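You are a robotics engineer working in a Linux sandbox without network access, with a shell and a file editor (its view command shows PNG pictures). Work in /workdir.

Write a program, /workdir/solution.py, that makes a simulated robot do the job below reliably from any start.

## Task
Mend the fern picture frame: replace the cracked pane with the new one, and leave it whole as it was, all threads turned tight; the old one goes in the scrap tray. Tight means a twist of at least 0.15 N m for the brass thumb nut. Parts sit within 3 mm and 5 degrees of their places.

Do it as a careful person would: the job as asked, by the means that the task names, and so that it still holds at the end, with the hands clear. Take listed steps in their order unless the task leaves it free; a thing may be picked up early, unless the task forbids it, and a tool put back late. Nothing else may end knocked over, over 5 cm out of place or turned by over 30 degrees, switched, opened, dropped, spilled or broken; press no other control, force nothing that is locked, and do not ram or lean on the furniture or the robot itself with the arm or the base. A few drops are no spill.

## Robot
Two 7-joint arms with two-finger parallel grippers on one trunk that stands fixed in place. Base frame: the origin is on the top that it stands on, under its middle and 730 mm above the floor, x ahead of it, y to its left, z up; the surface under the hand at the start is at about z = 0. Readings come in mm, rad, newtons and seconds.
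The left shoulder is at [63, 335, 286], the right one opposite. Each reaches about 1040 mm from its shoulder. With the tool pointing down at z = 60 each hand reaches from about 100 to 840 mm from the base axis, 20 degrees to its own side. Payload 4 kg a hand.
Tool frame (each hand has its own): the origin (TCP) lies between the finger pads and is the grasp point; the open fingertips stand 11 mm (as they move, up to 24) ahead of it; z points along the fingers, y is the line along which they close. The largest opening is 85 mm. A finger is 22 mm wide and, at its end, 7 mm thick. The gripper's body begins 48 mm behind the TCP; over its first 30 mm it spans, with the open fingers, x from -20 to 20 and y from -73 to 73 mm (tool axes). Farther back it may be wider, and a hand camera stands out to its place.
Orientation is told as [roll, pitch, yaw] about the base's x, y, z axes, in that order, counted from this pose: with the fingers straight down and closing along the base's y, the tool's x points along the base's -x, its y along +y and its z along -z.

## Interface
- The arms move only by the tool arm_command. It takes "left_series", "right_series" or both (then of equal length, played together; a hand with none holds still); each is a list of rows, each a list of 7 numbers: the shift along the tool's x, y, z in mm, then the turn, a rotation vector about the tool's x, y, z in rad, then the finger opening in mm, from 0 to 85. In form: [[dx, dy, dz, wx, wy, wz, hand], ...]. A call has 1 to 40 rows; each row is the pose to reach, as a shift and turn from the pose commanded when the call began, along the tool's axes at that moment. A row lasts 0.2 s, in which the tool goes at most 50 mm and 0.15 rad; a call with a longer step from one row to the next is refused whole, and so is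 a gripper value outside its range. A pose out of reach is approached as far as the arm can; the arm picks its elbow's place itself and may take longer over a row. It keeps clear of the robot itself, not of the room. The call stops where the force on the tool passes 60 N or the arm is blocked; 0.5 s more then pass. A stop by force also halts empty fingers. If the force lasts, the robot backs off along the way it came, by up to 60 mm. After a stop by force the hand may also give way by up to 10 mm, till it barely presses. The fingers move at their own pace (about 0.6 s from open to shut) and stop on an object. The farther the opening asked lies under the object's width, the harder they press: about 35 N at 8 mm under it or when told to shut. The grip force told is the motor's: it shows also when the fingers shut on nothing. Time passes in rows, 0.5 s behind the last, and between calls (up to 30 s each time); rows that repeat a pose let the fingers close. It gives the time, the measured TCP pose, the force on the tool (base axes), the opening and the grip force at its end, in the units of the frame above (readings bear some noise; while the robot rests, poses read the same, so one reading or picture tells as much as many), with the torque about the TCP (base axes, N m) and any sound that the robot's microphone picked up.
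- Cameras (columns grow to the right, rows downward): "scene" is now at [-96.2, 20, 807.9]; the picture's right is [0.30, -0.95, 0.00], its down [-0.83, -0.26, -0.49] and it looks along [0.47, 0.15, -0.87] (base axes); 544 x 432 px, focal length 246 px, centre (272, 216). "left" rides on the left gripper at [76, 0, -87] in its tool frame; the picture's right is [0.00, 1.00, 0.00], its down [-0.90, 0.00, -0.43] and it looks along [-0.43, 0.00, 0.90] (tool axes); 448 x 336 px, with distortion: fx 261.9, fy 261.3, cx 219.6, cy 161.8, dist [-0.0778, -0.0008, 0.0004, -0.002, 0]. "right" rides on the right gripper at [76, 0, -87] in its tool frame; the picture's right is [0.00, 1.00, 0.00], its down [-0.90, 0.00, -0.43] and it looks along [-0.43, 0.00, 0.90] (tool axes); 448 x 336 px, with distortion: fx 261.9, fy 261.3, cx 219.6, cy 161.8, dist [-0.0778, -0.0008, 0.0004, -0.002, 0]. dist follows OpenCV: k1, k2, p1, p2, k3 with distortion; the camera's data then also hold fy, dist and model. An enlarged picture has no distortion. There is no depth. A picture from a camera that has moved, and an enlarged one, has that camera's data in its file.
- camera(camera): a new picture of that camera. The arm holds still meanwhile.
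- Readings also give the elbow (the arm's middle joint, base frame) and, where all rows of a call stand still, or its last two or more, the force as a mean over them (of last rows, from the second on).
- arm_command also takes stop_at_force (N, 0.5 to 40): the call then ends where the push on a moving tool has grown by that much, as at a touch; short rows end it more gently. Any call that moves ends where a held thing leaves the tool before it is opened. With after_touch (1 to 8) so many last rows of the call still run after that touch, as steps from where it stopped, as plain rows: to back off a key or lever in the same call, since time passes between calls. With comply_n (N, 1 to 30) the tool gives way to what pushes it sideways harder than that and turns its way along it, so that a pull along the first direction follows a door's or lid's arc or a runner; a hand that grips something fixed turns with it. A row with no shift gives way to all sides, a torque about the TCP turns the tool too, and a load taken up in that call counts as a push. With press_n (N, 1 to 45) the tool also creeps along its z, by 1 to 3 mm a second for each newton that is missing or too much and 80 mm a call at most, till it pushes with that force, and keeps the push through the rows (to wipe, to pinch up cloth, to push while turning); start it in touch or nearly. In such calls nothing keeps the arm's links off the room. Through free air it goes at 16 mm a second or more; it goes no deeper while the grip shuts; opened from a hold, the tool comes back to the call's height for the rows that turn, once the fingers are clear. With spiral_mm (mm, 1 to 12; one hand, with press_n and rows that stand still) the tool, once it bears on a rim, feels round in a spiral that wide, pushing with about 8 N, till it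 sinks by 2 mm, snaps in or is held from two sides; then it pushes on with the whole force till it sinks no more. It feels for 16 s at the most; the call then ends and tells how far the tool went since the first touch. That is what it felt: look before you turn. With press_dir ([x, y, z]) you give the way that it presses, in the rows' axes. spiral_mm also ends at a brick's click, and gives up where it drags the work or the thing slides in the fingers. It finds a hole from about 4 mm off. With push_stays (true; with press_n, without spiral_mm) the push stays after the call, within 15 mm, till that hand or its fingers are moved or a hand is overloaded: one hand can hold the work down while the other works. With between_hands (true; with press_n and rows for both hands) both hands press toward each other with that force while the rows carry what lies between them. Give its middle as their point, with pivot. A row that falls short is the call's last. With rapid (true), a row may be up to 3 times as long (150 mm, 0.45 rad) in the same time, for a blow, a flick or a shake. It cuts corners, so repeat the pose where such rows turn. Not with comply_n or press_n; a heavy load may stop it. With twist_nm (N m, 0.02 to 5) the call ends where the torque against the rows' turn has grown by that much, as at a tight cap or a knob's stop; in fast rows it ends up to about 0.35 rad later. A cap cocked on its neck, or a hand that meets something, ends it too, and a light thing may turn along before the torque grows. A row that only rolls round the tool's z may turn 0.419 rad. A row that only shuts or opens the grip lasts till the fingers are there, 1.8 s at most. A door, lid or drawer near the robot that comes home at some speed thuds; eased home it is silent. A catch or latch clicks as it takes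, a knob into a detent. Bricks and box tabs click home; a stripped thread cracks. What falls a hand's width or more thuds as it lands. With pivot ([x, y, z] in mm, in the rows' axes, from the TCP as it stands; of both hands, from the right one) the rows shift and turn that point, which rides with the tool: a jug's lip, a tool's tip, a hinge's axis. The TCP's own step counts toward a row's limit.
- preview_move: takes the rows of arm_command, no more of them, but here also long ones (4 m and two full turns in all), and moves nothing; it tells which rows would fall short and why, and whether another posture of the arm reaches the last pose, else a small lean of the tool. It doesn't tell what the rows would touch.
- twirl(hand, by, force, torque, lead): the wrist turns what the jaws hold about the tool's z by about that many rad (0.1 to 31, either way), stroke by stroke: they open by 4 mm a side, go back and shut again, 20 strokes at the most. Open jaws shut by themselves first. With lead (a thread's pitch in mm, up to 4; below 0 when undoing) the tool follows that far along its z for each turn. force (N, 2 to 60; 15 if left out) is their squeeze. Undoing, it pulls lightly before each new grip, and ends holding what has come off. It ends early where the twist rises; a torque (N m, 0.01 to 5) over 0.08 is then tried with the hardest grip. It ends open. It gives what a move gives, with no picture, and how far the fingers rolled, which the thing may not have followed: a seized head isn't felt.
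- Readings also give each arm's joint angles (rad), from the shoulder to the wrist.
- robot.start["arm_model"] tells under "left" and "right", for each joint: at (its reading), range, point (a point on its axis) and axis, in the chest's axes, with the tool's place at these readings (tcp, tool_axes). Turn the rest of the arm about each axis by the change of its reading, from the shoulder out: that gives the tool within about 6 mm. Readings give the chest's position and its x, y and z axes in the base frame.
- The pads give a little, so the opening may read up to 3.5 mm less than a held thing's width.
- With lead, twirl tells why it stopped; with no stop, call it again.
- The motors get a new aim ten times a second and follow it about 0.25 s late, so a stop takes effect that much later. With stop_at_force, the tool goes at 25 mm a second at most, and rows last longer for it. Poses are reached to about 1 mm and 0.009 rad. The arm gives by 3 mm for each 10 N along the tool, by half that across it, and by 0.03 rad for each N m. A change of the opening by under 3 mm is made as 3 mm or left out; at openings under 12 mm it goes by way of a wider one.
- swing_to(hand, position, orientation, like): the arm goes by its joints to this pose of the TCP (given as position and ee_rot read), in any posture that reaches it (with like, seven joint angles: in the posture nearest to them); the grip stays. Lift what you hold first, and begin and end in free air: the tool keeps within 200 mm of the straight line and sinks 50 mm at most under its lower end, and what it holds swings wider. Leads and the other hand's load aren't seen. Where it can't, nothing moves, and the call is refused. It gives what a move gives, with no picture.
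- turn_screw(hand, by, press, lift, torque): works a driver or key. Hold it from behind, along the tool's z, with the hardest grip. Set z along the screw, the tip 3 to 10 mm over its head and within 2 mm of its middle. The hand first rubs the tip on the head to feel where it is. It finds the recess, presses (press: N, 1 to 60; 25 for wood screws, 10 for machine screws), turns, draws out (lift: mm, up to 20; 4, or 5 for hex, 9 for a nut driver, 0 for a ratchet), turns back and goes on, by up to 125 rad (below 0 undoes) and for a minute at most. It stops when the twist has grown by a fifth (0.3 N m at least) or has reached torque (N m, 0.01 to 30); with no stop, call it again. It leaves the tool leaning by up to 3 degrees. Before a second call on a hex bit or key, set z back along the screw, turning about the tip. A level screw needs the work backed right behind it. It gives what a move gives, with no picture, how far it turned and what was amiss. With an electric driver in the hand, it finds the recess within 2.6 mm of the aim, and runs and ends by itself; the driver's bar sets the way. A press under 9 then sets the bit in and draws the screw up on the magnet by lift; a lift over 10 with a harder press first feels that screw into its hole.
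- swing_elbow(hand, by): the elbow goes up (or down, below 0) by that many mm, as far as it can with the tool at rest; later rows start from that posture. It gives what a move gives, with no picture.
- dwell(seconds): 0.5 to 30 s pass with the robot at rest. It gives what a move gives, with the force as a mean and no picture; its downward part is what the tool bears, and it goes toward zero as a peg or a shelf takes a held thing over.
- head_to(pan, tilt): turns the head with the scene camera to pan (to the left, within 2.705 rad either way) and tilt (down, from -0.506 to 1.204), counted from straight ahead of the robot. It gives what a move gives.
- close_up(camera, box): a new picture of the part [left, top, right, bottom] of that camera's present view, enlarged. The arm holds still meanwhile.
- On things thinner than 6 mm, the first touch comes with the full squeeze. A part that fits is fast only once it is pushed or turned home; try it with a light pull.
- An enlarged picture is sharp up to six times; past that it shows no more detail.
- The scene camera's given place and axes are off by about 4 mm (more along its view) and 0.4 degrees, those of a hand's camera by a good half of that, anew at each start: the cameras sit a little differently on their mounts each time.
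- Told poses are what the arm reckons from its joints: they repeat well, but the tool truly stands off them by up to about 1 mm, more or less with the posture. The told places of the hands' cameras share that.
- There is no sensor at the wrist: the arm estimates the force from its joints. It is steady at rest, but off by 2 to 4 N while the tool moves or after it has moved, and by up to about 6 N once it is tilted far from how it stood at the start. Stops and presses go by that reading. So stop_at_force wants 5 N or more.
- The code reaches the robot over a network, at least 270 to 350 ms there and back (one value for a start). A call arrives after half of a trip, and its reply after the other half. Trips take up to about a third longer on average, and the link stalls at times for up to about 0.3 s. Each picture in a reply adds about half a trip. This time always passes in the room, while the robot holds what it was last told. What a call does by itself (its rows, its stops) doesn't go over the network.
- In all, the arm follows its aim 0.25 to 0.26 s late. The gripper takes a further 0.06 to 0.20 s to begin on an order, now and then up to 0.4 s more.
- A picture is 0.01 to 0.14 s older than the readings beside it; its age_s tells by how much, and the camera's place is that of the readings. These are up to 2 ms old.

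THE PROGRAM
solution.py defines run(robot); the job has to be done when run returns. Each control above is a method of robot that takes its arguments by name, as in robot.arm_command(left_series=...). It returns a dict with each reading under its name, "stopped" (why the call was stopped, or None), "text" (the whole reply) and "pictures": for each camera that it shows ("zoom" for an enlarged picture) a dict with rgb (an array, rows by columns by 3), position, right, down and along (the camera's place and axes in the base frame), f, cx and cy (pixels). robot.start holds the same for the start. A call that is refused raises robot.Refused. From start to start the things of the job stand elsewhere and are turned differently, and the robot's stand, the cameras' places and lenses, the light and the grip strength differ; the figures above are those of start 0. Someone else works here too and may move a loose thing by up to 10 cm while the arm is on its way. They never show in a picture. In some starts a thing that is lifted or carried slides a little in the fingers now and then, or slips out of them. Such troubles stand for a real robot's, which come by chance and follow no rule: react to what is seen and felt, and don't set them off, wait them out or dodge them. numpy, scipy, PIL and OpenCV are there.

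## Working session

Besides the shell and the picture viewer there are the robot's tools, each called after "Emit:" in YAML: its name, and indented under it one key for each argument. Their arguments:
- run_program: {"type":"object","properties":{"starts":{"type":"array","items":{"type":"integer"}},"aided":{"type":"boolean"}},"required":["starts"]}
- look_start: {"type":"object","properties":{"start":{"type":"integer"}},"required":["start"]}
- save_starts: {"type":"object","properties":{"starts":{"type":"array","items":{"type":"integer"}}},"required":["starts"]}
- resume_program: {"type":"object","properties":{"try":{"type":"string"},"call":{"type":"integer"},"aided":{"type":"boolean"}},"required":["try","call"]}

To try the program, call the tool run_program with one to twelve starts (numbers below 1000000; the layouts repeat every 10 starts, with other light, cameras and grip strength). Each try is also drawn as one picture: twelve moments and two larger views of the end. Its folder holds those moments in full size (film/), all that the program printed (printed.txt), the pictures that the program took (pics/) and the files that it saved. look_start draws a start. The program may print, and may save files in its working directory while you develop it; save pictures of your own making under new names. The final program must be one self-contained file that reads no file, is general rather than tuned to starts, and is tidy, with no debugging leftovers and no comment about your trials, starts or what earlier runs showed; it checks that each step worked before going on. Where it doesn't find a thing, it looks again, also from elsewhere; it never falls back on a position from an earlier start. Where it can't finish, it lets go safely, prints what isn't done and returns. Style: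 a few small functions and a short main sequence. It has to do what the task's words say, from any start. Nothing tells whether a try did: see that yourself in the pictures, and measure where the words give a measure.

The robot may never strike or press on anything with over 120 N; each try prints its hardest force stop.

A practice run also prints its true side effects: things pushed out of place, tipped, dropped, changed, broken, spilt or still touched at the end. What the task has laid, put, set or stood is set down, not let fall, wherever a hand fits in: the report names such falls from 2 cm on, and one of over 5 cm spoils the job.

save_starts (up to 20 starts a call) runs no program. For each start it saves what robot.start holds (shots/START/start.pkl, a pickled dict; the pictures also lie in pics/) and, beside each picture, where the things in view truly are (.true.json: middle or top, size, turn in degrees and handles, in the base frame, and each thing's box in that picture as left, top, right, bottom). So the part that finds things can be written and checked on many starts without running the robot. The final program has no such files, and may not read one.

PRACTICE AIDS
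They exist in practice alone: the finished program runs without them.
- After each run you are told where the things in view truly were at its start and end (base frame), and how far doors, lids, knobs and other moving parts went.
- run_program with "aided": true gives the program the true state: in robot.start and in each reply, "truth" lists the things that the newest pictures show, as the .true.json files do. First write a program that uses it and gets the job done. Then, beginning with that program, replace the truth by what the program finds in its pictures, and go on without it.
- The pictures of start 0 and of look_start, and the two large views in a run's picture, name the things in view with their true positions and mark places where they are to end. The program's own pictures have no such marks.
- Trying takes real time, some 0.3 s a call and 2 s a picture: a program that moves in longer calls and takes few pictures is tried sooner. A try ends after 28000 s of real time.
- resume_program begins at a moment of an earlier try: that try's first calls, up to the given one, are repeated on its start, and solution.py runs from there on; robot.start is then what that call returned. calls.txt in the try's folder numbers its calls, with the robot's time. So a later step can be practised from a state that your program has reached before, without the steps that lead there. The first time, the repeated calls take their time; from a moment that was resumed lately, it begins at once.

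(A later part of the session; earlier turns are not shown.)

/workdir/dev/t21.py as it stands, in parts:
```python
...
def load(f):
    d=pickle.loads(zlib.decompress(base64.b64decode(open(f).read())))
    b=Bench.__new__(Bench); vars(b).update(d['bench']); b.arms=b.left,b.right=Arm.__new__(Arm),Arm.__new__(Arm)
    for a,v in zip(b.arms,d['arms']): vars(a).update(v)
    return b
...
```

```bash
cd /workdir && cat src/e_find.py
```

```text
# ---------------------------------------------------------------- finding things

# What a thing is known by: a rectangle or ring of a material (height, outer and inner half size,
# how much more of it nearby counts against it), and edges that lie at some height.
Look = namedtuple("Look", "patch edges z")
LOOKS = {"frame": Look(("oak", 80, (105, 80), (76, 51)), RIM_EDGES, RIM_SEAT),
         "base": Look(("paper", 42, (98, 73)), PAPER_EDGES, 0),
         "rim": Look(("oak", 9, (105, 80), (76, 51)), RIM_EDGES, 0),
         "pane": Look(("felt", BLOCK_TOP, (70, 45), (0, 0), 2.5), PANE_EDGES, BLOCK_TOP),
         "tray": Look(("grey", 15, (135, 110)), TRAY_EDGES, 0)}


def look_of(bench, name):
    return LOOKS["base" if name == "frame" and not bench.rim_on else name]


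def recognise(picture, look, expected):
    """A thing's pose in a picture, where it is expected or elsewhere; None if it doesn't show."""
    patch, edges, z = look
    share, pose = fit(picture, edges, at_height(expected, z))
    if share < 0.85:
        share, pose = best([(share, pose), fit(picture, edges, raised(spot(picture, *patch)[1], z))])
    if share < 0.65:
        return None
    return on_mat(pose) @ turn("z", 0 if pose[:3, 0] @ expected[:3, 0] > 0 else np.pi)


def overview(bench, *names, ruled_out=()):
    """Rough poses of things, from the head with both arms aside."""
    for arm in bench.arms:
        arm.stand_by()
    for pan, tilt in ((0.25, 1.15), (0.6, 1.0), (-0.1, 1.0)):
        bench.robot.head_to(pan=pan, tilt=tilt)
        picture = bench.robot.camera(camera="scene")["pictures"]["scene"]
        for pose in ruled_out:
            black_out(picture, carry(pose, corners(80, 60, 50)))
        found = {name: spot(picture, *look_of(bench, name).patch) for name in names}
        if all(score > 0.5 for score, _ in found.values()):
            bench.things.update({name: pose for name, (_, pose) in found.items()})
            return picture
    raise Unfinished(f"can't find all of these: {', '.join(names)}")


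def view(bench, arm, point, distance, twist=0.0, shown=None):
    """Bring an open hand over a point, with the other arm aside, and take a picture."""
    (bench.left if arm is bench.right else bench.right).stand_by()
    arm.come_out(point)
    arm.travel(arm.viewing(point, distance, twist), opening=None if arm.loaded else 85)
    return arm.look(shown)


def find(bench, arm, name, point=(0, 0, 0), distance=220, twist=0.0):
    """A thing's pose, seen from over one of its points. Follows the thing if it has been moved."""
    (half_x, half_y, _), look = SIZES[name], look_of(bench, name)
    tried = []
    for farther in (0, 80) * 4:
        expected = raised(bench.things[name], look.z)
        shown = carry(expected, corners(half_x + 20 + farther, half_y + 20 + farther, 10))
        pose = recognise(view(bench, arm, carry(expected, point), distance + farther, twist, shown), look, expected)
        if pose is not None:
            bench.things[name] = pose
            if apart(pose, expected) < 25:
                return pose
        elif farther:
            overview(bench, name, ruled_out=tried)
            tried.append(bench.things[name])
    raise Unfinished(f"can't make out the {name}")


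def loose_nuts(bench, picture, k, around, reach):
    """Where a picture shows nuts that are not known to be other ones; the nearest first."""
    known = {**studs_of(bench.things["frame"]), **bench.things}
    others = [pose for name, pose in known.items() if name[-1].isdigit() and name[-1] != str(k)]
    feet = [foot for z in (0, TRAY_FLOOR, RIM_SEAT, NUT_SEAT) for foot in nuts_seen(picture, (*around[:2], z), reach)
            if bench.level_at(foot) == z and all(apart(shift(*foot), other) > 15 for other in others)]
    return sorted(feet, key=lambda foot: norm((foot - around)[:2]))


def find_nut(bench, arm, k):
    """The pose for holding a loose nut. Looks farther around if it isn't in its place."""
    name = f"nut {k}"
    for distance, reach in ((NEAR, 30), (250, 150), (NEAR, 30), (350, 300), (NEAR, 30)):
        point = bench.things[name][:3, 3]
        point[2] = bench.level_at(point)
        twist = arm.twist(nut_hold(bench, arm, point, **{name: None})[1])
        picture = view(bench, arm, point, distance, twist, point + corners(reach, reach))
        feet = loose_nuts(bench, picture, k, point, reach)
        if feet:
            bench.things[name] = shift(*feet[0])
            if distance == NEAR and norm(feet[0] - point) < 10:
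                return arm.above(feet[0], feet[0][2] + NUT_GRIP, twist)
    raise Unfinished("can't find a nut")


def still_there(picture, look, pose):
    """Whether a picture shows some of a thing's edges at this pose, and no better match nearby."""
    here, _ = fit(picture, look.edges, raised(pose, look.z), 7, IN_PLANE)
    share, seen = search(picture, look.edges, raised(pose, look.z), 40, IN_PLANE)
    return here > 0.2 and (apart(seen, pose) < 8 or share < here + 0.1)


def seated(picture, edges, seat):
    """Whether a picture shows a plate lying level at its seat."""
    share, seen = fit(picture, edges, seat, 4, IN_PLANE)
    return share > 0.75 and apart(seen, seat) < 3


def calibrate(bench, arm):
    """Learn how far the hand camera sits off its told place, from two opposite views of the rim."""
    rim = raised(find(bench, arm, "frame"), RIM_SEAT)
    slopes, seen = [], []
    for twist in (np.pi / 2, -np.pi / 2):
        _, pose = fit(view(bench, arm, rim[:3, 3], NEAR, twist), RIM_EDGES, rim)
        slopes.append(np.hstack([arm.pose[:3, :3], np.eye(3, 2)]))
        seen.append(pose[:3, 3] - rim[:3, 3])
    arm.lens_error = np.linalg.lstsq(np.vstack(slopes), np.hstack(seen), rcond=None)[0][:3]


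def survey(bench):
    """Find the frame, the new pane and the tray, and chart the free mat."""
    for arm in bench.arms:
        arm.swing(arm.rest)
    picture = overview(bench, "frame", "pane", "tray")
    rough = bench.things["frame"]
    find(bench, bench.left, "pane")
    from_left = bench.left.look()
    find(bench, bench.right, "tray", distance=290)
    calibrate(bench, bench.right)
    picture["position"] = picture["position"] + (bench.things["frame"] - rough)[:3, 3]
    bench.chart(picture)
    bench.chart(from_left)
```

```bash
cd /workdir && cat src/f_steps.py
```

```text
# ---------------------------------------------------------------- handling

@contextmanager
def carrying(bench, arm, name, grip):
    """If the thing slips out meanwhile, skip the rest and note where to look for it."""
    try:
        yield
    except Dropped:
        bench.things[name] = on_mat(arm.pose @ inv(grip))


def lower_on_studs(arm, watcher, edges, grip, seat):
    """Line a held plate's holes up with the studs by sight and let it down. Tells the grip as seen, or None."""
    def seen():
        expected = arm.pose @ inv(grip)
        picture = watcher.look(carry(expected, corners(125, 100)))
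        options = [search(picture, edges, expected, 10, ANY_WAY)]
        if watcher is arm:  # the hand's own camera shows a small tilt too poorly to go by
            share, pose = search(picture, edges, expected, 0, IN_PLANE)
            options.append((share + 0.08, pose))
        return best(options)

    hover = raised(seat, 30)
    for tolerance in np.linspace(0.8, 2, 12):
        share, pose = seen()
        if share < 0.55:
            break
        held, lined_up = inv(pose) @ arm.pose, hover @ inv(pose) @ arm.aim
        if (norm((carry(pose, STUDS) - carry(hover, STUDS)) * (1, 1, 0.3), axis=1).max() < tolerance
                and arm.rise(-17, stride=2, stop_at_force=10) and tilt_between(seen()[1], seat) < 1.5
                and (arm.rise(-13, stride=2, stop_at_force=10) or (arm.pose - seat @ held)[2, 3] < 1.5)):
            return held
        arm.move(lined_up, stride=3)
    return None


# ---------------------------------------------------------------- the rim

def find_bar(bench, arm, name, grip):
    """The pose of the rim or of the whole frame, seen from over a hold on one of its bars."""
    return find(bench, arm, name, grip[:3, 3] * (0.6, 0.6, 0), NEAR, arm.twist(bench.things[name] @ grip))


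def grip_bar(bench, arm, name, grip):
    """Take hold of a bar, unless the thing lies elsewhere than this hold was chosen for."""
    expected, pose = bench.things[name], find_bar(bench, arm, name, grip)
    hold = raised(pose, LOOKS[name].z) @ grip
    if apart(hold, expected @ grip) < 10 and arm.reach(hold, 44) and abs(arm.grip(18) - 28) < 3:
        return True
    arm.grip(44)
    return False


def rim_grip(bench):
    frame = bench.things["frame"]
    return bar_grip(bench, raised(frame, RIM_SEAT), bench.things["rim"], glass=frame, **studs_of(frame))[1:]


def slide_frame(bench, goal):
    """Slide the whole frame over the mat."""
    def there():
        return norm(carry(bench.things["frame"], STUDS) - carry(goal, STUDS), axis=1).max() < 10

    if not there():
        _, arm, grip = bar_grip(bench, raised(bench.things["frame"], RIM_SEAT), raised(goal, RIM_SEAT))
        if not grip_bar(bench, arm, "frame", grip):
            return False
        start = bench.things["frame"]
        way = [raised(pose, RIM_SEAT) @ grip for pose in line(start, goal, 4)]
        lag = np.clip(2 * yaw_of(inv(start) @ goal), -0.1, 0.1)  # wrist and pads give by so much
        arm.move(*way, way[-1] @ turn("z", -lag), stride=7)
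        arm.catch_up()
        arm.grip(44)
        bench.things["frame"] = goal
        find_bar(bench, arm, "frame", grip)
    return there()


def lay_rim_down(bench, arm, grip):
    hold = bench.things["rim"] @ grip
    arm.travel(raised(hold, 15), stride=20)
    arm.move(hold, stride=4)
    arm.grip(44)


def take_off_rim(bench):
    arm, grip = rim_grip(bench)
    if not grip_bar(bench, arm, "frame", grip):
        return False
    if not arm.rise(30, stride=4, stop_at_force=15):
        arm.let_go()
        return False
    bench.rim_on = False
    with carrying(bench, arm, "rim", grip):
        lay_rim_down(bench, arm, grip)
    find_bar(bench, arm, "rim", grip)
    return True


def put_on_rim(bench):
    arm, grip = rim_grip(bench)
    seat = raised(find_bar(bench, arm, "frame", grip), RIM_SEAT)
    if not grip_bar(bench, arm, "rim", grip):
        return False
    with carrying(bench, arm, "rim", grip):
        arm.travel(raised(seat, 35) @ grip, stride=20)
        if lower_on_studs(arm, arm, RIM_EDGES, grip, seat) is None:
            lay_rim_down(bench, arm, grip)
    arm.grip(44)
    bench.rim_on = seated(view(bench, arm, seat[:3, 3], NEAR, arm.twist(seat @ grip)), RIM_EDGES, seat)
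    if bench.rim_on:
        del bench.things["rim"]
    return bench.rim_on


# ---------------------------------------------------------------- the nuts

def roll(arm, by, opening, pitch=0.0):
    """Drive the fingers, then roll the hand along a thread."""
    arm.play([[0, 0, pitch * angle / (2 * np.pi), 0, 0, angle, opening] for angle in np.linspace(0, by, 11)])


def over_stud(bench, arm, k, z, twist):
    """The hand's pose over a stud, from a close look at the frame."""
    return arm.above(carry(find(bench, arm, "frame", STUDS[k], NEAR, twist), STUDS[k]), z, twist)


def thread_holds(arm, pull=6):
    """Pull at the held nut by some mm; tells whether it stays on its stud, and if so eases off again."""
    arm.follow([raised(arm.aim, pull)] * 3, 14)
    holds = 3.3 * (arm.aim - arm.pose)[2, 3] - arm.read("ft_force")[2] > 7
    if holds:
        arm.rise(-pull)
    return holds


def unscrew(bench, arm, k):
    """Turn a nut off its stud stroke by stroke; tells whether the hand has it."""
    if arm.reach(over_stud(bench, arm, k, NUT_SEAT + NUT_GRIP, -STROKE / 2), 36):
        for stroke in range(1, 16):
            roll(arm, -STROKE, 14, PITCH)
            if stroke * STROKE > 2 * np.pi * TURNS and not thread_holds(arm):
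                return arm.loaded
            roll(arm, STROKE, 32)
    return False


def start_thread(bench, arm, k):
    """Set the held nut on its stud, feeling for the tip if need be, and turn it till the thread holds it."""
    for feel in (False, True):
        arm.move(over_stud(bench, arm, k, STUD_TIP + NUT_GRIP + 8, STROKE / 2))
        if not arm.rise(-11, stride=1.5, stop_at_force=9) or feel:
            arm.follow([arm.aim] * 3, 14, press_n=8, spiral_mm=3)
        roll(arm, STROKE, 14, PITCH)
        if thread_holds(arm):
            arm.grip(34)
            arm.move(at_height(arm.pose, STUD_TIP + NUT_GRIP - 3))
            return True
    return False


def tighten(arm):
    """Turn a started nut down till it proves tight twice. Fingers that slip first are asked for less, though enough."""
    turned, proofs = 0, 0
    for by, torque in ((15, 0.25), (15, 0.25), (8, 0.25), (4, 0.25), (4, 0.2), (4, 0.2), (4, 0.17), (4, 0.17)):
        rolled, tight = arm.twirl(by, torque)
        turned += rolled / (2 * np.pi)
        proofs += tight and turned > TURNS - 2
        if proofs == 2:
            return True
    return False


def pick_up_nut(bench, arm, k):
    return arm.reach(find_nut(bench, arm, k), 36) and abs(arm.grip(14) - 22.5) < 2


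def stand_nut(bench, arm, k):
    """Stand the held nut on the free mat; tells whether it is seen there."""
    bench.things.pop(f"nut {k}", None)
    place = nut_place(bench, arm, arm.aim[:3, 3] * (1, 1, 0))
    hold = nut_hold(bench, arm, place)[1]
    arm.travel(raised(hold, 12), stride=30)
    arm.move(hold, stride=4)
    arm.grip(36)
    bench.things[f"nut {k}"] = shift(*place)
    return apart(find_nut(bench, arm, k), hold) < 10


def take_off_nut(bench, arm, k):
    get_hold = pick_up_nut if f"nut {k}" in bench.things else unscrew
    with carrying(bench, arm, f"nut {k}", DOWN):
        if get_hold(bench, arm, k):
            return stand_nut(bench, arm, k)
        arm.let_go()
    return False


def put_on_nut(bench, arm, k):
    with carrying(bench, arm, f"nut {k}", DOWN):
        if not pick_up_nut(bench, arm, k):
            arm.let_go()
        elif not start_thread(bench, arm, k):
            stand_nut(bench, arm, k)
        elif not tighten(arm):
            raise Unfinished("a nut does not get tight on its seat")
        else:
            del bench.things[f"nut {k}"]
            return True
    return False


# ---------------------------------------------------------------- the panes

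SCOOP_OPENINGS = np.linspace(60, 14, 8)


def choose_pane_grip(bench, old):
    for enough in (ROOM, 9, 4, 0, -5):
        choice = pane_grip(bench, bench.things["frame"], old, enough)
        if choice:
            return choice
    raise Unfinished("there is no room to grip the pane")


def leave_pane(arm):
    arm.move(at_height(arm.aim, 300))
    arm.swing(arm.rest)


def let_down(arm, path):
    """Open the fingers, lower the pane's edge on the lower one and draw that out."""
    arm.move(path[-1], stride=3)
    arm.grip(SCOOP_OPENINGS[-1])
    arm.follow(path[:1:-1], SCOOP_OPENINGS[::-1])
    arm.move(*path[1::-1], stride=4)
    leave_pane(arm)


def scoop_up(arm, look, place, scoop, grip, flipped):
    """Slip a finger under a pane's edge, tilt the pane up on it and pinch it."""
    path = scoop_path(place, scoop, grip)
    arm.move(at_height(arm.aim, 300))
    arm.swing(at_height(path[0], 300), flipped)
    arm.move(raised(path[0], 40), opening=SCOOP_OPENINGS[0])
    if still_there(arm.look(), look, place):
        if arm.move(*path[:3], stride=5, stop_at_force=15):
            arm.follow(path[2:], SCOOP_OPENINGS)
            if 2 < arm.grip(0) < 6:
                return True
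        arm.move(path[1], stride=4, opening=SCOOP_OPENINGS[0])
    leave_pane(arm)
    return False


def scrap_old_pane(bench):
    arm = bench.right
    tray, frame = find(bench, arm, "tray", distance=290), from_right(find(bench, arm, "frame", distance=260))
    grip, flipped = choose_pane_grip(bench, True)
    if not scoop_up(arm, LOOKS["base"], frame, AT_FRAME, grip, flipped):
        return False
    if not (arm.rise(45, stride=3, stop_at_force=15) and arm.loaded):
        let_down(arm, scoop_path(frame, AT_FRAME, grip))
        return False
    path = scoop_path(bed_in(tray), AT_TRAY, turned_over(grip))
    if not arm.move(*way_to_tray(frame, tray, grip), raised(path[-1], 15), stride=20):
        raise Unfinished("the cracked pane did not get to the tray")
    let_down(arm, path)
    tray = find(bench, arm, "tray", distance=290)
    if search(arm.look(carry(tray, corners(150, 125))), PANE_EDGES, raised(tray, AT_TRAY.z), 20, IN_PLANE)[0] < 0.65:
        raise Unfinished("the cracked pane does not lie in the tray")
    return True


def put_on_new_pane(bench):
    arm, watcher = bench.right, bench.left
    pane, frame = from_right(find(bench, watcher, "pane")), from_right(bench.things["frame"])
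    watcher.stand_by()
    grip, flipped = choose_pane_grip(bench, False)
    if not scoop_up(arm, LOOKS["pane"], pane, AT_BLOCK, grip, flipped):
        return False
    arm.move(*way_to_frame(frame, pane, grip), raised(tilted(frame, AT_FRAME, AT_FRAME.high), 40) @ grip, stride=15)
    watcher.come_out(frame[:3, 3])
    watcher.travel(min((frame @ turn("z", yaw) @ shift(10, 0, 325) @ DOWN for yaw in (0, np.pi)),
                       key=lambda pose: abs(watcher.twist(pose))))
    frame = recognise(watcher.look(carry(frame, corners(125, 100, 42))), LOOKS["base"], frame)
    if frame is not None:
        grip = lower_on_studs(arm, watcher, PANE_EDGES, grip, tilted(frame, AT_FRAME, AT_FRAME.high))
    if frame is None or grip is None:
        raise Unfinished("the new pane does not go on the studs")
    watcher.stand_by()
    let_down(arm, scoop_path(frame, AT_FRAME, grip))
    frame = find(bench, arm, "frame")
    if not seated(arm.look(carry(frame, corners(125, 100, PANE_SEAT))), PANE_EDGES, raised(frame, PANE_SEAT)):
        raise Unfinished("the new pane does not sit on the studs")
    return True


# ---------------------------------------------------------------- the job

def plan(bench):
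    """The job's steps, each with its name and its arguments. A step tells whether it worked."""
    home, place = bench.things["frame"], work_place(bench)
    nuts = [(nut_arm(bench, point)[1], k) for k, point in enumerate(carry(place, STUDS))]
    return [("make room", make_room, place),
            *((f"take nut {k + 1} off", take_off_nut, arm, k) for arm, k in nuts),
            ("take the rim off", take_off_rim),
            ("lay the cracked pane in the scrap tray", scrap_old_pane),
            ("put the new pane on", put_on_new_pane),
            ("put the rim on", put_on_rim),
            *((f"turn nut {k + 1} on tight", put_on_nut, arm, k) for arm, k in nuts),
            ("slide the frame back", slide_frame, home)]


def make_room(bench, place):
    """Bring the frame to its work place, and keep a place free for the rim."""
    if not slide_frame(bench, place):
        return False
    calibrate(bench, bench.left)
    bench.things["rim"] = rim_place(bench)
    return True


def insist(bench, step, arguments):
    for _ in range(8):
        with suppress(Dropped):
            if step(bench, *arguments):
                return
    raise Unfinished("a step failed again and again")


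def run(robot):
    bench, to_do = Bench(robot), [("the whole job",)]
    try:
        survey(bench)
        to_do = plan(bench)
        while to_do:
            _, step, *arguments = to_do[0]
            insist(bench, step, arguments)
            del to_do[0]
        for arm in bench.arms:
            arm.stand_by()
    except (Unfinished, robot.Refused) as reason:
        for arm in bench.arms:
            with suppress(Unfinished, robot.Refused):
                arm.let_go()
        print(f"Stopped: {reason}. Not done: {'; '.join(name for name, *_ in to_do) or 'parking the arms'}.")
```

```bash
cd /workdir && cp -r src dev/src_v3 && cat dev/m3.py dev/build.py dev/t21.py dev/ed.py; cat lq lg; ls dev; ls | head -80
```

```text
for n in ("fit","search","spot","work_place","rim_place","choose_pane_grip","loose_nuts","thread_holds","start_thread","still_there","seated"): traced(n)
def stepped(name):
    f=globals()[name]
    def g(bench,*a):
        k=[x for x in a if isinstance(x,int)]
        checkpoint(bench,f"{bench.robot.n}"); log("=== step",name,*k)
        try: r=f(bench,*a)
        except Exception as e: log("=== RAISED",name,repr(e)); print("raised",name,repr(e)); log(traceback.format_exc()); raise
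        if r is False or (r is not None and not r): log("=== FAILED",name,*k); print("retry",name,*k)
        return r
    globals()[name]=g
for n in ("make_room","take_off_nut","take_off_rim","scrap_old_pane","put_on_new_pane","put_on_rim","put_on_nut","slide_frame"): stepped(n)
_run=run
def run(robot):
    try: _run(Spy(robot))
    except Exception as e: log(traceback.format_exc()); print(repr(e))
"""build.py main [statefile]: solution.py = src + debug + main"""
import sys,glob
s=''.join(open(f).read() for f in sorted(glob.glob('/workdir/src/*.py')))
if len(sys.argv)>1:
    s+=open('/workdir/dev/dbg.py').read()+'STATE = %r\n'%(open(sys.argv[2]).read() if len(sys.argv)>2 else '')+open(sys.argv[1]).read()
open('/workdir/solution.py','w').write(s); compile(s,'solution.py','exec')
import sys,glob,pickle,zlib,base64
src=''.join(open(f).read() for f in sorted(glob.glob('/workdir/src/*.py')))
exec(src)
np.set_printoptions(precision=1,suppress=True,linewidth=200)
def load(f):
    d=pickle.loads(zlib.decompress(base64.b64decode(open(f).read())))
    b=Bench.__new__(Bench); vars(b).update(d['bench']); b.arms=b.left,b.right=Arm.__new__(Arm),Arm.__new__(Arm)
    for a,v in zip(b.arms,d['arms']): vars(a).update(v)
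    return b
def states(run): return sorted(glob.glob(f'runs/{run}/state_*.txt'),key=lambda f:int(f.split('_')[-1][:-4]))
def draw(b,home=None):
    im=cv2.cvtColor(cv2.resize(((b.to_obstacle>0)*200).astype(np.uint8),None,fx=2,fy=2),cv2.COLOR_GRAY2RGB)
    for n,T in [*b.things.items(),*([('frame',home)] if home is not None else [])]:
        c=carry(T,corners(*SIZES[n.split()[0]][:2])); cv2.polylines(im,[((c-b.FLOOR[0,0])[:,1::-1]/2).astype(np.int32)],True,(255,0,0) if n=='rim' else (0,160,0) if T is home else (0,0,255))
    for x,y,r in COLUMNS: cv2.circle(im,(int(y+600)//2,int(x+100)//2),int(r)//2,(255,128,0))
    return np.ascontiguousarray(im[::-1,::-1][:,50:730])
def sheet(ims,n=2):
    ims=ims+[ims[0]*0]*(-len(ims)%n)
    cv2.imwrite('m.png',np.vstack([np.hstack(ims[k:k+n]) for k in range(0,len(ims),n)])[...,::-1])
if __name__=='__main__':
    ims=[]
    for s in (30,31,32,33,34,35,36,37,28,39):
        S=states(f'015_start{s}'); b=load(S[min(len(S)-1,7)]); im=draw(b,load(S[0]).things['frame']); cv2.putText(im,str(s),(10,30),0,1,(255,255,0)); ims.append(im)
    sheet(ims)
def sub(p,*pairs):
    s=open(p).read()
    for a,b in pairs:
        assert a in s,(p,a); s=s.replace(a,b)
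    open(p,'w').write(s)
def between(p,a,b,new):
    s=open(p).read(); i=s.index(a); j=s.index(b,i) if b else len(s)
    open(p,'w').write(s[:i]+new+s[j:])
#!/bin/bash
# lq run from to : compact log between call numbers
awk -v a=$2 -v b=$3 '/^[0-9]+ /{n=$1} n>=a&&n<=b' runs/${1/_/_*}/log.txt | grep -v "^[0-9]* close_up\|^  File\|^    [a-z~]\|^     *[~^]\|checkpoint\|^Traceback\|^$" | sed -E "s/ \[ ?-?[0-9]\.[0-9]? +-?[0-9]\.[0-9]? +-?[0-9]\.[0-9]? +-?[0-9]\.[0-9]? [^]]*\]/${J:+&}/; s/; the commanded pose.*//; s/arm_c //; s/stop_at_force/sf/; s/ +/ /g; s/brass thumb //" | cut -c1-${4:-170}
#!/bin/bash
# lg run [from-pattern] [width]
sed -n "/${2:-.}/,\$p" runs/${1/_/_*}/log.txt | grep -v "^[0-9]* close_up\|^  File\|^    [a-z~ ]" | cut -c1-${3:-190}
build.py
dbg.py
e1.py
e2.py
e3.py
e4.py
ed.py
lay.py
lib0.py
m1.py
m2.py
m3.py
m4.py
m5.py
names.py
p1.py
p2.py
p3.py
p4.py
p5.py
room.py
src_v1
src_v2
src_v3
t1.py
t10.py
t11.py
t12.py
t2.py
t20.py
t21.py
t22.py
t23.py
t24.py
t25.py
t26.py
t27.py
t28.py
t29.py
t3.py
t30.py
t4.py
t5.py
t6.py
t7.py
t8.py
t9.py
tools.py
dev
lg
lq
m.png
mc.py
mont.py
pics
runs
shots
solution.py
src
start0
tab.py
```

```bash
cd /workdir && cat dev/dbg.py dev/t30.py dev/t28.py; python - <<'E'
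import pickle,glob
s=pickle.load(open('shots/0/start.pkl','rb'))
print(s['arm_model']['right'])
print(s['arm_model']['left'])
E
```

```text
# ======================================================== development only
import pickle, base64, zlib, warnings, time, traceback
np.set_printoptions(precision=2, suppress=True, linewidth=200)
DEPTH = []
def log(*a):
    open("log.txt", "a").write(" ".join(str(x) for x in a) + "\n")
def P(T): return None if T is None else np.r_[T[:3, 3], np.degrees(Rotation.from_matrix(T[:3, :3]).as_euler("xyz"))]
class Spy:
    def __init__(s, robot, n=0): s.r, s.start, s.Refused, s.n, s.truth = robot, robot.start, robot.Refused, n, {}
    def __getattr__(s, name):
        def call(**k):
            s.n += 1
            try: r = getattr(s.r, name)(**k)
            except s.Refused as e: log(s.n, name, "REFUSED", e); raise
            h = k.get("hand") or ("left" if "left_series" in k else "right" if "right_series" in k else None)
            if h:
                extra = [l for l in r["text"].split("\n") if not l.startswith(("left_", "right_", "chest", "head", "time", "left joints allow", "right joints allow"))]
                log(s.n, name[:5], h[0], len(k.get(h + "_series", [])), *[f"{a}={b}" for a, b in k.items() if "series" not in a and a not in ("hand", "position", "orientation", "like")],
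                    "t", r.get("time"), *[str(r[h + "_" + q]).replace(" ", "") for q in ("position", "ft_force", "torque", "grip_width", "finger_force")], np.round(r[h + "_joint angles"], 1), r["stopped"] or "", extra or "")
            else: log(s.n, name, k.get("camera", ""))
            s.last = r
            if "left the tool" in str(r.get("stopped")) or "heard" in r.get("text",""): print("SLIP/heard at call", s.n)
            for t in r.get("truth", []):
                if any(w in t["name"] for w in ("pane", "nut", "rim", "fern", "tray", "block")):
                    c = np.array(t["centre"]); old = s.truth.setdefault(t["name"], [])
                    if not any(norm(c - o) < 2.5 for o in old[-(12 if "nut" in t["name"] else 1):]):
                        old.append(c); log("      T", t["name"], c, t.get("yaw"), t.get("tilt"))
            return r
        return call
def traced(name):
    f = globals()[name]
    def g(*a, **k):
        DEPTH.append(name)
        try: r = f(*a, **k)
        finally: DEPTH.pop()
        if DEPTH and DEPTH[-1] in ("search", "still_there"): return r
        show = lambda x: P(x) if isinstance(x, np.ndarray) and x.shape == (4, 4) else round(float(x), 2) if isinstance(x, float) else x.name if isinstance(x, Arm) else x
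        log("   >", name, *[x for x in a if isinstance(x, str)], *(map(show, r) if isinstance(r, tuple) else [show(r)]))
        return r
    globals()[name] = g
_look = Arm.look
def look(s, *a):
    p = _look(s, *a); pickle.dump(p, open(f"p{s.robot.n}.pkl", "wb")); return p
Arm.look = look
def checkpoint(bench, tag):
    d = dict(n=bench.robot.n, bench={k: v for k, v in vars(bench).items() if k not in ("robot", "arms", "left", "right")},
             arms=[{k: v for k, v in vars(a).items() if k not in ("robot", "reply")} for a in bench.arms])
    d["bench"]["to_obstacle"] = bench.to_obstacle.round()
    for a in d["arms"]: a["lens"] = dict(a["lens"], rgb=a["lens"]["rgb"] * 0)
    open(f"state_{tag}.txt", "w").write(base64.b64encode(zlib.compress(pickle.dumps(d))).decode())
    log("=== checkpoint", tag, "after call", bench.robot.n)
def restore(robot):
    if not STATE: return Bench(Spy(robot))
    d = pickle.loads(zlib.decompress(base64.b64decode(STATE)))
    bench = Bench.__new__(Bench); bench.robot = Spy(robot, d["n"]); vars(bench).update(d["bench"])
    bench.arms = bench.left, bench.right = Arm.__new__(Arm), Arm.__new__(Arm)
    for a, v in zip(bench.arms, d["arms"]): vars(a).update(v, robot=bench.robot, reply=robot.start)
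    for a in bench.arms:
        if np.allclose(a.aim, a.rest, atol=.2): a.aim = a.rest
    return bench
def scene(bench, point, r=150):
    pic = bench.robot.camera(camera="scene")["pictures"]["scene"] if not hasattr(Spy, "pic") else Spy.pic
    Spy.pic = pic
    return close_up(bench.robot, "scene", pic, np.array(point, float) + corners(r, r))
__name__='x'
exec(open('dev/t21.py').read())
import json
def pic(f):
    d=json.load(open(f[:-4]+'.json')); d={k:(np.array(v) if isinstance(v,list) else v) for k,v in d.items()}
    d['rgb']=cv2.imread(f)[...,::-1].copy(); return d
def balanced(p):
    rgb=p['rgb'].astype(np.float32); lum=rgb.min(-1); w=rgb[lum>=np.percentile(lum,80)].mean(0)
    return dict(p,rgb=np.clip(rgb*w.mean()/w,0,255).astype(np.uint8)),w/w.mean()
np.set_printoptions(precision=2)
for r in sorted(glob.glob('runs/01[57]_*')):
    L=int(r[-1]); dx,dy={6:(-50,-150),7:(0,100),8:(0,100),9:(0,-200)}.get(L,(0,0))
    f=[f for f in sorted(glob.glob(r+'/pics/*scene.png')) if '/000' not in f][0]; p=pic(f); q,w=balanced(p); out=[]
    for x in (p,q):
        h=cv2.cvtColor(colours(x,grid((-40,90),(90,230),0,3)),cv2.COLOR_RGB2HSV).reshape(-1,3)
        g=grid((480+dx,600+dx),(300+dy,420+dy),0,1); e=480+materials(colours(x,g))['mat'].mean(1).sum()
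        out.append('h %.0f-%.0f s %.2f e %.0f'%(*np.percentile(h[:,0],[2,98]),np.percentile(h[:,1],2),e)+' '+' '.join('%.2f'%spot(x,*LOOKS[n].patch)[0] for n in ('frame','pane','tray')))
    print(r[-2:],w,' | '.join(out))
__name__='x'
exec(open('dev/t21.py').read())
ims=[]
for r in ('017_start46','015_start36'):
    b=load(states(r)[0]); home=b.things['frame']; W=work_place(b); print(W[:2,3],np.degrees(yaw_of(W))); b.things['frame']=W
    try: b.things['rim']=rim_place(b)
    except Unfinished: print('none')
    ims.append(draw(b,home))
sheet(ims)
{'at': [0.73496, 0.27733, -0.01117, 1.39417, 0.00262, 1.46904, 2.39529], 'range': [[-3.05433, 3.05433], [-2.19911, 2.19911], [-3.05433, 3.05433], [0.03491, 2.53073], [-3.05433, 3.05433], [-2.04204, 2.04204], [-3.05433, 3.05433]], 'point': [[60.0, -330.0, -128.3], [63.6, -334.0, 0.0], [110.6, -300.1, 202.4], [149.0, -256.8, 404.7], [297.0, -111.3, 383.8], [374.3, -39.7, 373.1], [374.3, -39.4, 205.7]], 'axis': [[0.0, 0.0, 1.0], [-0.6706, 0.7418, 0.0], [-0.2032, -0.1836, -0.9618], [-0.6785, 0.7346, 0.003], [-0.7307, -0.6753, 0.1006], [-0.6787, 0.7345, 0.0004], [-0.0005, -0.001, 1.0]], 'slides': [False, False, False, False, False, False, False], 'tcp': [374.3, -39.2, 63.6], 'tool_axes': [[-1.0, 0.0004, -0.0005], [0.0004, 1.0, 0.001], [0.0005, 0.001, -1.0]]}
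{'at': [0.48887, 0.29042, 1.03201, 1.49645, -0.24871, 1.49435, -2.59722], 'range': [[-3.05433, 3.05433], [-2.19911, 2.19911], [-3.05433, 3.05433], [0.03491, 2.53073], [-3.05433, 3.05433], [-2.04204, 2.04204], [-3.05433, 3.05433]], 'point': [[60.0, 330.0, -128.3], [62.5, 334.7, 0.0], [118.7, 312.1, 201.6], [175.0, 278.4, 401.6], [356.0, 380.5, 384.4], [446.5, 435.0, 376.4], [446.7, 434.9, 208.9]], 'axis': [[0.0, 0.0, -1.0], [0.4697, 0.8828, 0.0], [0.2527, -0.1345, 0.9581], [-0.485, 0.8393, 0.2457], [0.8536, 0.5154, -0.0753], [-0.5168, 0.8561, 0.0002], [0.0009, 0.0008, -1.0]], 'slides': [False, False, False, False, False, False, False], 'tcp': [446.9, 435.1, 66.9], 'tool_axes': [[-1.0, 0.0012, -0.0009], [0.0012, 1.0, 0.0008], [0.0009, 0.0008, -1.0]]}
```

```bash
cd /workdir && for s in 42 47 48 40 43; do echo "--- $s"; grep -n "RAISED\|FAILED" runs/017_start$s/log.txt | cut -c1-150; n=$(grep -B30 -m1 "RAISED" runs/017_start$s/log.txt | grep -o "^[0-9]* " | tail -1); echo last $n; done; J=1 ./lq 017_42 1 1
```

```text
--- 42
69:=== FAILED slide_frame
70:=== FAILED make_room
148:=== RAISED take_off_nut Unfinished('the right arm did not get through')
last
--- 47
73:=== FAILED slide_frame
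74:=== FAILED make_room
494:=== RAISED put_on_nut Unfinished('the left arm did not get through')
last 322
--- 48
74:=== FAILED slide_frame
75:=== FAILED make_room
485:=== RAISED put_on_nut Unfinished('the left arm did not get through')
last 319
--- 40
74:=== FAILED slide_frame
75:=== FAILED make_room
451:=== RAISED put_on_new_pane Unfinished('the new pane does not go on the studs')
last
--- 43
383:=== RAISED put_on_new_pane Unfinished('the new pane does not go on the studs')
last
1 swing l 0 t 8.3 [60.1,670.1,399.9] [0.7,-1.6,-0.1] [0.36,-0.17,-0.11] 85.1 0.1 [-1.5 0.1 0.1 1.5 -0. 1.6 0. ] 
 T fern picture [253. 218. 46.] -111.0 0
 T new pane [286. 538. 66.] -95.0 0
 T oak rim [253. 218. 77.] -111.0 0
 T nut [227. 323. 90.] -111.0 0
 T nut [162. 159. 90.] -111.0 0
 T nut [344. 277. 90.] -111.0 0
 T nut [280. 113. 90.] -111.0 0
 T cracked pane [253. 218. 69.] -111.0 0
 T scrap tray [331. -53. 15.] -91.0 0
```

```bash
cd /workdir && sed -n 135,148p runs/017_start42/log.txt | cut -c1-330; echo; J=1 ./lq 017_47 314 323 260; echo;  J=1 ./lq 017_48 316 320 260
```

```text
      T brass thumb nut [239. 324.  96.] -40.0 0
78 arm_c r 11 t 221.8 [238.4,324.5,115.7] [-2.1,-1.4,-0.8] [0.26,-0.27,-0.09] 31.9 0.1 [ 1.5  1.1  0.9  0.7 -0.8  1.5 -1.8]  
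79 arm_c r 11 t 226.7 [238.6,324.1,116.5] [-1.1,-0.5,0.3] [0.31,-0.17,0.14] 22.7 31.9 [ 1.1  1.2 -0.8  0.7  0.7  1.5  1.8]  
80 arm_c r 11 t 231.8 [239.0,324.1,115.3] [-1.6,-1.0,-0.9] [0.16,-0.3,0.08] 31.9 0.0 [ 1.5  1.1  0.8  0.7 -0.7  1.5 -1.8]  
81 arm_c r 11 t 237.0 [238.8,323.8,116.5] [-2.4,-0.9,-0.3] [0.38,-0.12,0.22] 22.7 28.2 [ 1.1  1.2 -0.7  0.7  0.7  1.5  1.8]  
82 arm_c r 3 t 238.5 [238.6,324.0,122.1] [-1.8,-1.6,-0.2] [0.42,-0.29,0.1] 22.7 28.2 [ 1.1  1.2 -0.7  0.7  0.7  1.5  1.8]  
      T brass thumb nut [239. 324. 102.] 70.0 0
   > thread_holds False
83 arm_c r 2 t 240.4 [238.5,324.1,161.0] [-1.8,-0.3,-1.4] [0.13,-0.23,0.12] 22.7 28.3 [ 1.1  1.1 -0.7  0.6  0.7  1.6  1.8]  
      T brass thumb nut [239. 324. 141.] 70.0 0
84 swing r 0 by=400 t 242.7 [238.7,324.1,160.7] [-1.4,-0.3,-0.6] [0.13,-0.11,0.09] 22.7 28.4 [ 1.3  1.1 -0.1  0.6  0.1  1.5  2. ]  ['right hand out of reach, approached as far as the arm can: row 1']
85 arm_c r 33 t 244.9 [216.9,293.7,160.6] [-1.9,-2.1,0.1] [0.25,-0.35,0.01] 22.7 28.3 [ 1.3  0.9 -0.   0.9  0.   1.4  1.5]  ['right hand out of reach, approached as far as the arm can: row 7 (row 7: the arm would meet the other arm; short by 10.0 mm and 0.14 rad)']
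      T brass thumb nut [217. 294. 141.] 39.0 0
=== RAISED take_off_nut Unfinished('the right arm did not get through')

314 l 1 t 890.5 [304.8,395.0,114.0] [-1.3,-0.4,-1.2] [0.17,-0.4,0.05] 34.1 0.1 [-1.2 0.8 -1.5 2.4 1. 1. 0.8] 
315 l 1 t 891.6 [305.5,395.3,114.7] [-1.7,0.0,-1.3] [0.05,-0.35,0.1] 34.1 0.0 [-1.2 0.8 -1.5 2.4 1. 1.1 0.8] 
 > start_thread True
316 twirl l 0 by=15 force=25 torque=0.25 lead=1.0 t 953.3 [304.9,395.7,112.2] [0.9,-0.6,-1.1] [0.07,0.07,-0.07] 34.1 0.1 [-1.2 1.1 -1.8 2.4 1.1 1.4 3.1] ['fingers rolled: 14.992', 'strokes: 6']
317 twirl l 0 by=15 force=25 torque=0.25 lead=1.0 t 1024.3 [304.8,395.9,109.2] [-1.0,-0.4,-0.6] [-0.15,-0.16,-0.04] 34.1 0.1 [-1.2 0.9 -1.5 2.4 1. 1.1 2.6] ['fingers rolled: 14.992', 'strokes: 6']
318 twirl l 0 by=8 force=25 torque=0.25 lead=1.0 t 1053.1 [304.6,395.9,108.9] [0.0,-0.2,-0.3] [0.1,-0.13,-0.07] 34.1 0.0 [-1.2 0.9 -1.6 2.4 1.1 1.1 2.5] the twist at the wrist rose to the torque asked for ['fingers rolled: 3.491', 'strokes: 3', 'stopped: the t
319 twirl l 0 by=4 force=25 torque=0.25 lead=1.0 t 1064.9 [305.0,395.7,108.9] [0.3,0.1,-0.8] [0.0,-0.08,-0.06] 34.1 0.0 [-1.2 0.9 -1.6 2.4 1.1 1.2 2.5] the twist at the wrist rose to the torque asked for ['fingers rolled: 0.035', 'strokes: 2', 'stopped: the tw
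=== step put_on_nut 1
320 l 3 t 1066.4 [304.7,395.9,160.7] [-0.3,-0.9,-2.1] [0.09,-0.19,-0.17] 34.1 0.0 [-1.3 0.9 -1.8 2.3 0.9 1.3 2.6] 
321 swing l 0 by=400 t 1068.5 [304.7,395.7,160.4] [-0.6,-0.2,-0.3] [0.01,-0.26,0.07] 34.1 0.1 [-1.3 0.5 -1.4 2.3 0.6 0.9 3. ] ['left hand out of reach, approached as far as the arm can: row 1']
322 l 15 t 1071.1 [374.1,402.5,159.9] [0.6,2.1,-2.7] [-0.39,-0.08,-0.04] 85.2 0.0 [-0.9 1.5 -2.2 2.1 1.2 2.1 3.1] ['left hand out of reach, approached as far as the arm can: row 7 (row 7: joint 6, 7 at its end (1 is at the shoulder); short by 4.0 mm and 0.035 
=== RAISED put_on_nut Unfinished('the left arm did not get through')
<run_path>.Unfinished: the left arm did not get through
323 l 1 t 1072.2 [374.0,402.6,160.0] [0.6,2.1,-2.8] [-0.4,-0.05,-0.03] 85.2 0.1 [-0.9 1.5 -2.2 2.1 1.2 2.1 3.1] 

316 twirl l 0 by=4 force=25 torque=0.25 lead=1.0 t 1016.7 [288.3,384.7,111.1] [0.1,0.3,-0.7] [-0.06,0.08,-0.02] 34.3 0.0 [-1.2 0.8 -1.6 2.4 1. 1. 2.4] the twist at the wrist rose to the torque asked for ['fingers rolled: 0.0', 'strokes: 2', 'stopped: the twist
=== step put_on_nut 1
317 l 3 t 1018.1 [288.0,384.4,160.3] [-0.3,-0.5,0.1] [-0.01,0.14,-0.06] 34.3 0.0 [-1.3 0.8 -1.8 2.3 0.8 1.2 2.5] 
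318 swing l 0 by=400 t 1020.2 [288.2,384.5,159.9] [0.1,0.1,-0.1] [-0.09,-0.01,-0.06] 34.3 0.0 [-1.4 0.4 -1.5 2.3 0.6 0.8 3. ] ['left hand out of reach, approached as far as the arm can: row 1']
319 l 15 t 1023.0 [369.6,403.8,159.8] [-1.6,0.6,-1.3] [-0.13,-0.22,-0.06] 84.6 0.1 [-0.9 1.5 -2.2 2.1 1.2 2.1 3.1] ['left hand out of reach, approached as far as the arm can: row 8 (row 8: joint 6, 7 at its end (1 is at the shoulder); short by 7.0 mm and 0.07 
=== RAISED put_on_nut Unfinished('the left arm did not get through')
<run_path>.Unfinished: the left arm did not get through
320 l 1 t 1024.0 [369.6,403.8,159.9] [-1.3,0.1,-1.3] [-0.01,-0.15,-0.09] 84.6 0.1 [-0.9 1.5 -2.2 2.1 1.2 2. 3.1] 
```

```bash
cd /workdir && grep -n "=== step put_on_new_pane" runs/017_start4[0134]/log.txt; sed -n '/=== step put_on_new_pane/,$p' runs/017_start43/log.txt | grep "^[0-9]* .* r " | head -14 | sed -E 's/ +/ /g' | cut -c1-200; echo; sed -n '/=== step put_on_new_pane/,$p' runs/017_start44/log.txt | grep "^[0-9]* .* r " | head -24 | sed -E 's/ +/ /g' | cut -c1-200
```

```text
runs/017_start40/log.txt:378:=== step put_on_new_pane
runs/017_start41/log.txt:345:=== step put_on_new_pane
runs/017_start43/log.txt:334:=== step put_on_new_pane
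runs/017_start44/log.txt:374:=== step put_on_new_pane
226 arm_c r 3 t 701.2 [319.0,-109.7,399.7] [0.7,-1.3,-1.0] [0.2,0.15,0.01] 85.2 0.1 [ 0.7 0.1 -0. 1.5 0. 1.6 0. ] 
227 swing r 0 t 703.8 [398.8,-298.6,400.1] [-1.0,-1.0,0.4] [0.19,0.01,0.0] 85.2 0.0 [ 0.2 0.1 0.1 1.5 -0. 1.6 0. ] 
233 arm_c r 3 t 716.3 [398.4,-298.6,299.3] [-0.5,0.8,1.3] [-0.11,-0.1,0.13] 85.2 0.0 [ 0.2 0.1 0.1 1.8 -0. 1.3 0. ] 
234 swing r 0 t 726.1 [243.1,351.6,300.1] [-0.5,-1.0,-0.9] [0.28,0.0,0.09] 85.2 0.0 [ 0.9 0.7 -0.1 1.4 -1.1 0.8 3. ] 
235 arm_c r 5 t 728.9 [242.0,351.1,136.6] [-2.0,0.7,0.0] [0.06,-0.12,0.08] 60.4 0.0 [ 0.6 1.1 -0.8 1.5 -0.6 0.3 3.1] 
237 arm_c r 18 stop_at_force=15 t 736.9 [228.6,386.6,76.4] [-1.5,-1.7,-1.2] [0.38,-0.1,-0.01] 60.4 0.0 [ 0.6 1.3 -1. 1.4 -0. 0.2 2.6] 
238 arm_c r 8 t 739.4 [230.2,379.8,127.6] [-0.9,-1.1,-1.2] [0.26,-0.04,0.06] 13.9 0.5 [ 0.4 1.5 -1.2 1.5 0.3 0.1 2.7] 
239 arm_c r 1 t 740.9 [230.4,379.7,127.2] [-0.9,-1.2,-0.7] [0.3,-0.06,0.08] 4.0 37.2 [ 0.4 1.5 -1.2 1.5 0.3 0.1 2.7] 
240 arm_c r 32 t 747.3 [310.2,79.3,194.8] [-0.1,-2.2,-2.9] [0.2,0.05,0.32] 4.0 36.7 [-0.4 1.4 -1.4 2. 0.3 0.4 2.7] stopped in row 28 (right hand): the arm was blocked; the commanded pose is now the me
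245 arm_c r 27 t 759.8 [302.1,80.8,184.4] [0.1,-1.8,-1.3] [0.24,0.16,0.28] 4.0 37.1 [-0.4 1.5 -1.4 2. 0.4 0.4 2.7] stopped in row 6 (right hand): the arm was blocked (upper arm on something outside); 
247 arm_c r 24 t 762.5 [296.7,83.0,175.6] [-1.1,-1.2,-2.6] [0.28,-0.01,0.16] 4.0 36.5 [-0.4 1.5 -1.4 2. 0.5 0.4 2.7] stopped in row 6 (right hand): the arm was blocked (upper arm on something outside)
249 arm_c r 21 t 765.3 [293.0,84.0,167.9] [0.0,-0.2,-1.6] [0.06,0.09,0.39] 4.0 36.8 [-0.4 1.6 -1.4 2. 0.6 0.4 2.7] stopped in row 5 (right hand): the arm was blocked; the commanded pose is now the mea
251 arm_c r 19 t 768.2 [288.9,84.6,158.2] [-1.2,-0.6,-0.9] [-0.05,-0.06,0.2] 4.0 36.5 [-0.4 1.6 -1.4 2. 0.6 0.4 2.7] stopped in row 6 (right hand): the arm was blocked (upper arm on something outside)
253 arm_c r 17 t 770.8 [285.7,84.9,153.3] [-0.6,-1.2,-1.3] [0.06,0.12,0.21] 4.0 37.3 [-0.4 1.7 -1.4 2. 0.6 0.4 2.7] stopped in row 5 (right hand): the arm was blocked (upper arm on something outside);

238 arm_c r 4 t 719.1 [315.5,-105.9,400.5] [-0.1,-0.3,-0.4] [0.06,0.1,-0.1] 85.3 0.0 [ 0.7 0.1 -0. 1.5 0. 1.6 0. ] 
239 swing r 0 t 721.8 [398.4,-299.0,400.3] [0.9,-0.2,0.0] [0.1,0.32,0.02] 85.3 0.1 [ 0.2 0.1 0.1 1.5 -0. 1.6 0. ] 
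245 arm_c r 3 t 733.0 [398.2,-298.5,299.7] [1.1,-0.4,1.1] [0.05,0.24,0.04] 85.3 0.0 [ 0.2 0.1 0.1 1.8 -0. 1.3 0. ] 
246 swing r 0 t 742.6 [335.6,426.4,300.2] [3.1,0.0,3.0] [-0.09,0.25,0.27] 85.3 0.0 [ 0.9 1. 0. 0.7 2.2 -1.2 -0.2] 
247 arm_c r 5 t 744.5 [335.2,426.2,138.5] [2.8,-0.1,1.1] [0.06,0.19,0.14] 60.5 0.0 [ 0.9 1.2 -0. 0.9 2.1 -1. 0.2] 
249 arm_c r 18 stop_at_force=15 t 752.6 [316.5,458.6,76.7] [1.9,-1.1,1.9] [0.08,0.15,0.0] 60.5 0.1 [ 1. 1.3 -0. 0.8 2.1 -0.9 0.2] 
250 arm_c r 8 t 755.0 [321.2,452.4,127.9] [2.4,-0.1,3.0] [-0.22,0.01,-0.01] 14.3 0.6 [ 0.8 1.3 -0.2 0.9 1.9 -0.9 0.4] 
251 arm_c r 1 t 756.4 [321.3,452.4,127.7] [2.6,-0.1,3.8] [-0.24,0.0,0.0] 4.1 27.2 [ 0.8 1.3 -0.2 0.9 1.9 -0.9 0.4] 
252 arm_c r 35 t 764.2 [308.9,83.1,131.1] [4.8,-0.3,2.1] [-0.43,0.1,0.53] 4.1 27.1 [ 0.2 1.2 -0.3 2.3 1.3 -1.3 1.9] 
257 arm_c r 4 t 775.8 [309.4,81.1,121.4] [3.1,-0.9,2.6] [-0.64,0.09,0.34] 4.1 27.2 [ 0.1 1.2 -0.3 2.3 1.3 -1.3 1.9] 
259 arm_c r 9 stop_at_force=10 t 779.2 [309.0,81.1,105.0] [2.8,-0.4,2.7] [-0.56,0.07,0.29] 4.1 27.0 [ 0.1 1.2 -0.3 2.3 1.3 -1.3 2. ] 
261 arm_c r 7 stop_at_force=10 t 782.3 [309.7,81.1,91.4] [3.6,-1.8,4.4] [-0.67,0.16,0.32] 4.1 27.2 [ 0.1 1.3 -0.3 2.2 1.3 -1.3 2. ] 
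264 arm_c r 2 t 791.8 [309.4,81.3,92.0] [3.3,-1.5,2.9] [-0.45,0.2,0.24] 4.1 26.9 [ 0.1 1.3 -0.3 2.2 1.3 -1.3 2. ] 
265 arm_c r 1 t 793.0 [309.4,81.2,91.9] [4.0,-0.9,3.4] [-0.42,0.14,0.37] 13.9 0.5 [ 0.1 1.3 -0.3 2.2 1.3 -1.3 2. ] 
266 arm_c r 8 t 795.4 [308.4,92.5,93.7] [2.4,-0.5,3.9] [-0.36,0.11,0.14] 60.5 0.0 [ 0.2 1.1 -0.3 2.3 1.2 -1.2 1.9] 
267 arm_c r 11 t 798.5 [311.5,48.7,102.2] [2.9,-1.0,2.9] [-0.29,0.19,0.27] 60.5 0.0 [ 0.1 1.1 -0.2 2.3 1.3 -1.2 1.9] 
268 arm_c r 5 t 801.1 [311.8,49.2,299.8] [3.1,-0.2,3.1] [-0.32,0.22,0.26] 60.5 0.1 [ 0. 0.5 -0.3 2.3 1.5 -1.1 1.2] 
269 swing r 0 t 809.9 [398.4,-298.3,399.0] [-0.1,-0.9,0.0] [0.18,0.12,0.0] 60.5 0.0 [-0. 0.1 -0.1 1.5 0. 1.6 -0. ] 
270 swing r 0 t 812.9 [271.3,-63.8,399.4] [0.0,-0.7,-0.4] [0.15,0.07,-0.03] 60.5 0.1 [ 0.8 0.1 -0.1 1.5 0. 1.6 0. ] 
271 arm_c r 9 t 816.2 [311.6,209.4,221.5] [0.8,0.2,-0.7] [0.03,0.18,-0.01] 85.3 0.1 [ 1.1 0.8 -0.1 1. 0.1 1.4 -0. ] 
274 arm_c r 17 t 822.1 [305.4,131.7,120.6] [1.3,-0.7,0.7] [0.21,0.32,-0.02] 85.3 0.0 [ 0.7 0.8 -0.6 1.5 0.5 1. 1.8] 
276 arm_c r 2 t 823.8 [305.5,131.3,160.0] [0.3,0.1,1.9] [0.09,0.13,-0.11] 85.3 0.2 [ 0.7 0.7 -0.6 1.4 0.4 1.1 1.8] 
277 swing r 0 by=400 t 825.4 [305.4,131.4,160.4] [0.2,-0.6,1.0] [0.19,0.19,-0.09] 85.3 0.1 [ 0.9 0.7 -0.3 1.4 0.2 1.1 2. ] ['right hand out of reach, approached as far as the arm can: row 1']
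278 arm_c r 6 t 827.6 [139.8,104.7,120.4] [0.3,-0.4,0.6] [0.13,0.1,0.06] 85.3 0.0 [ 1.2 0.6 -0.3 1.8 0.2 0.8 1.6] 
```

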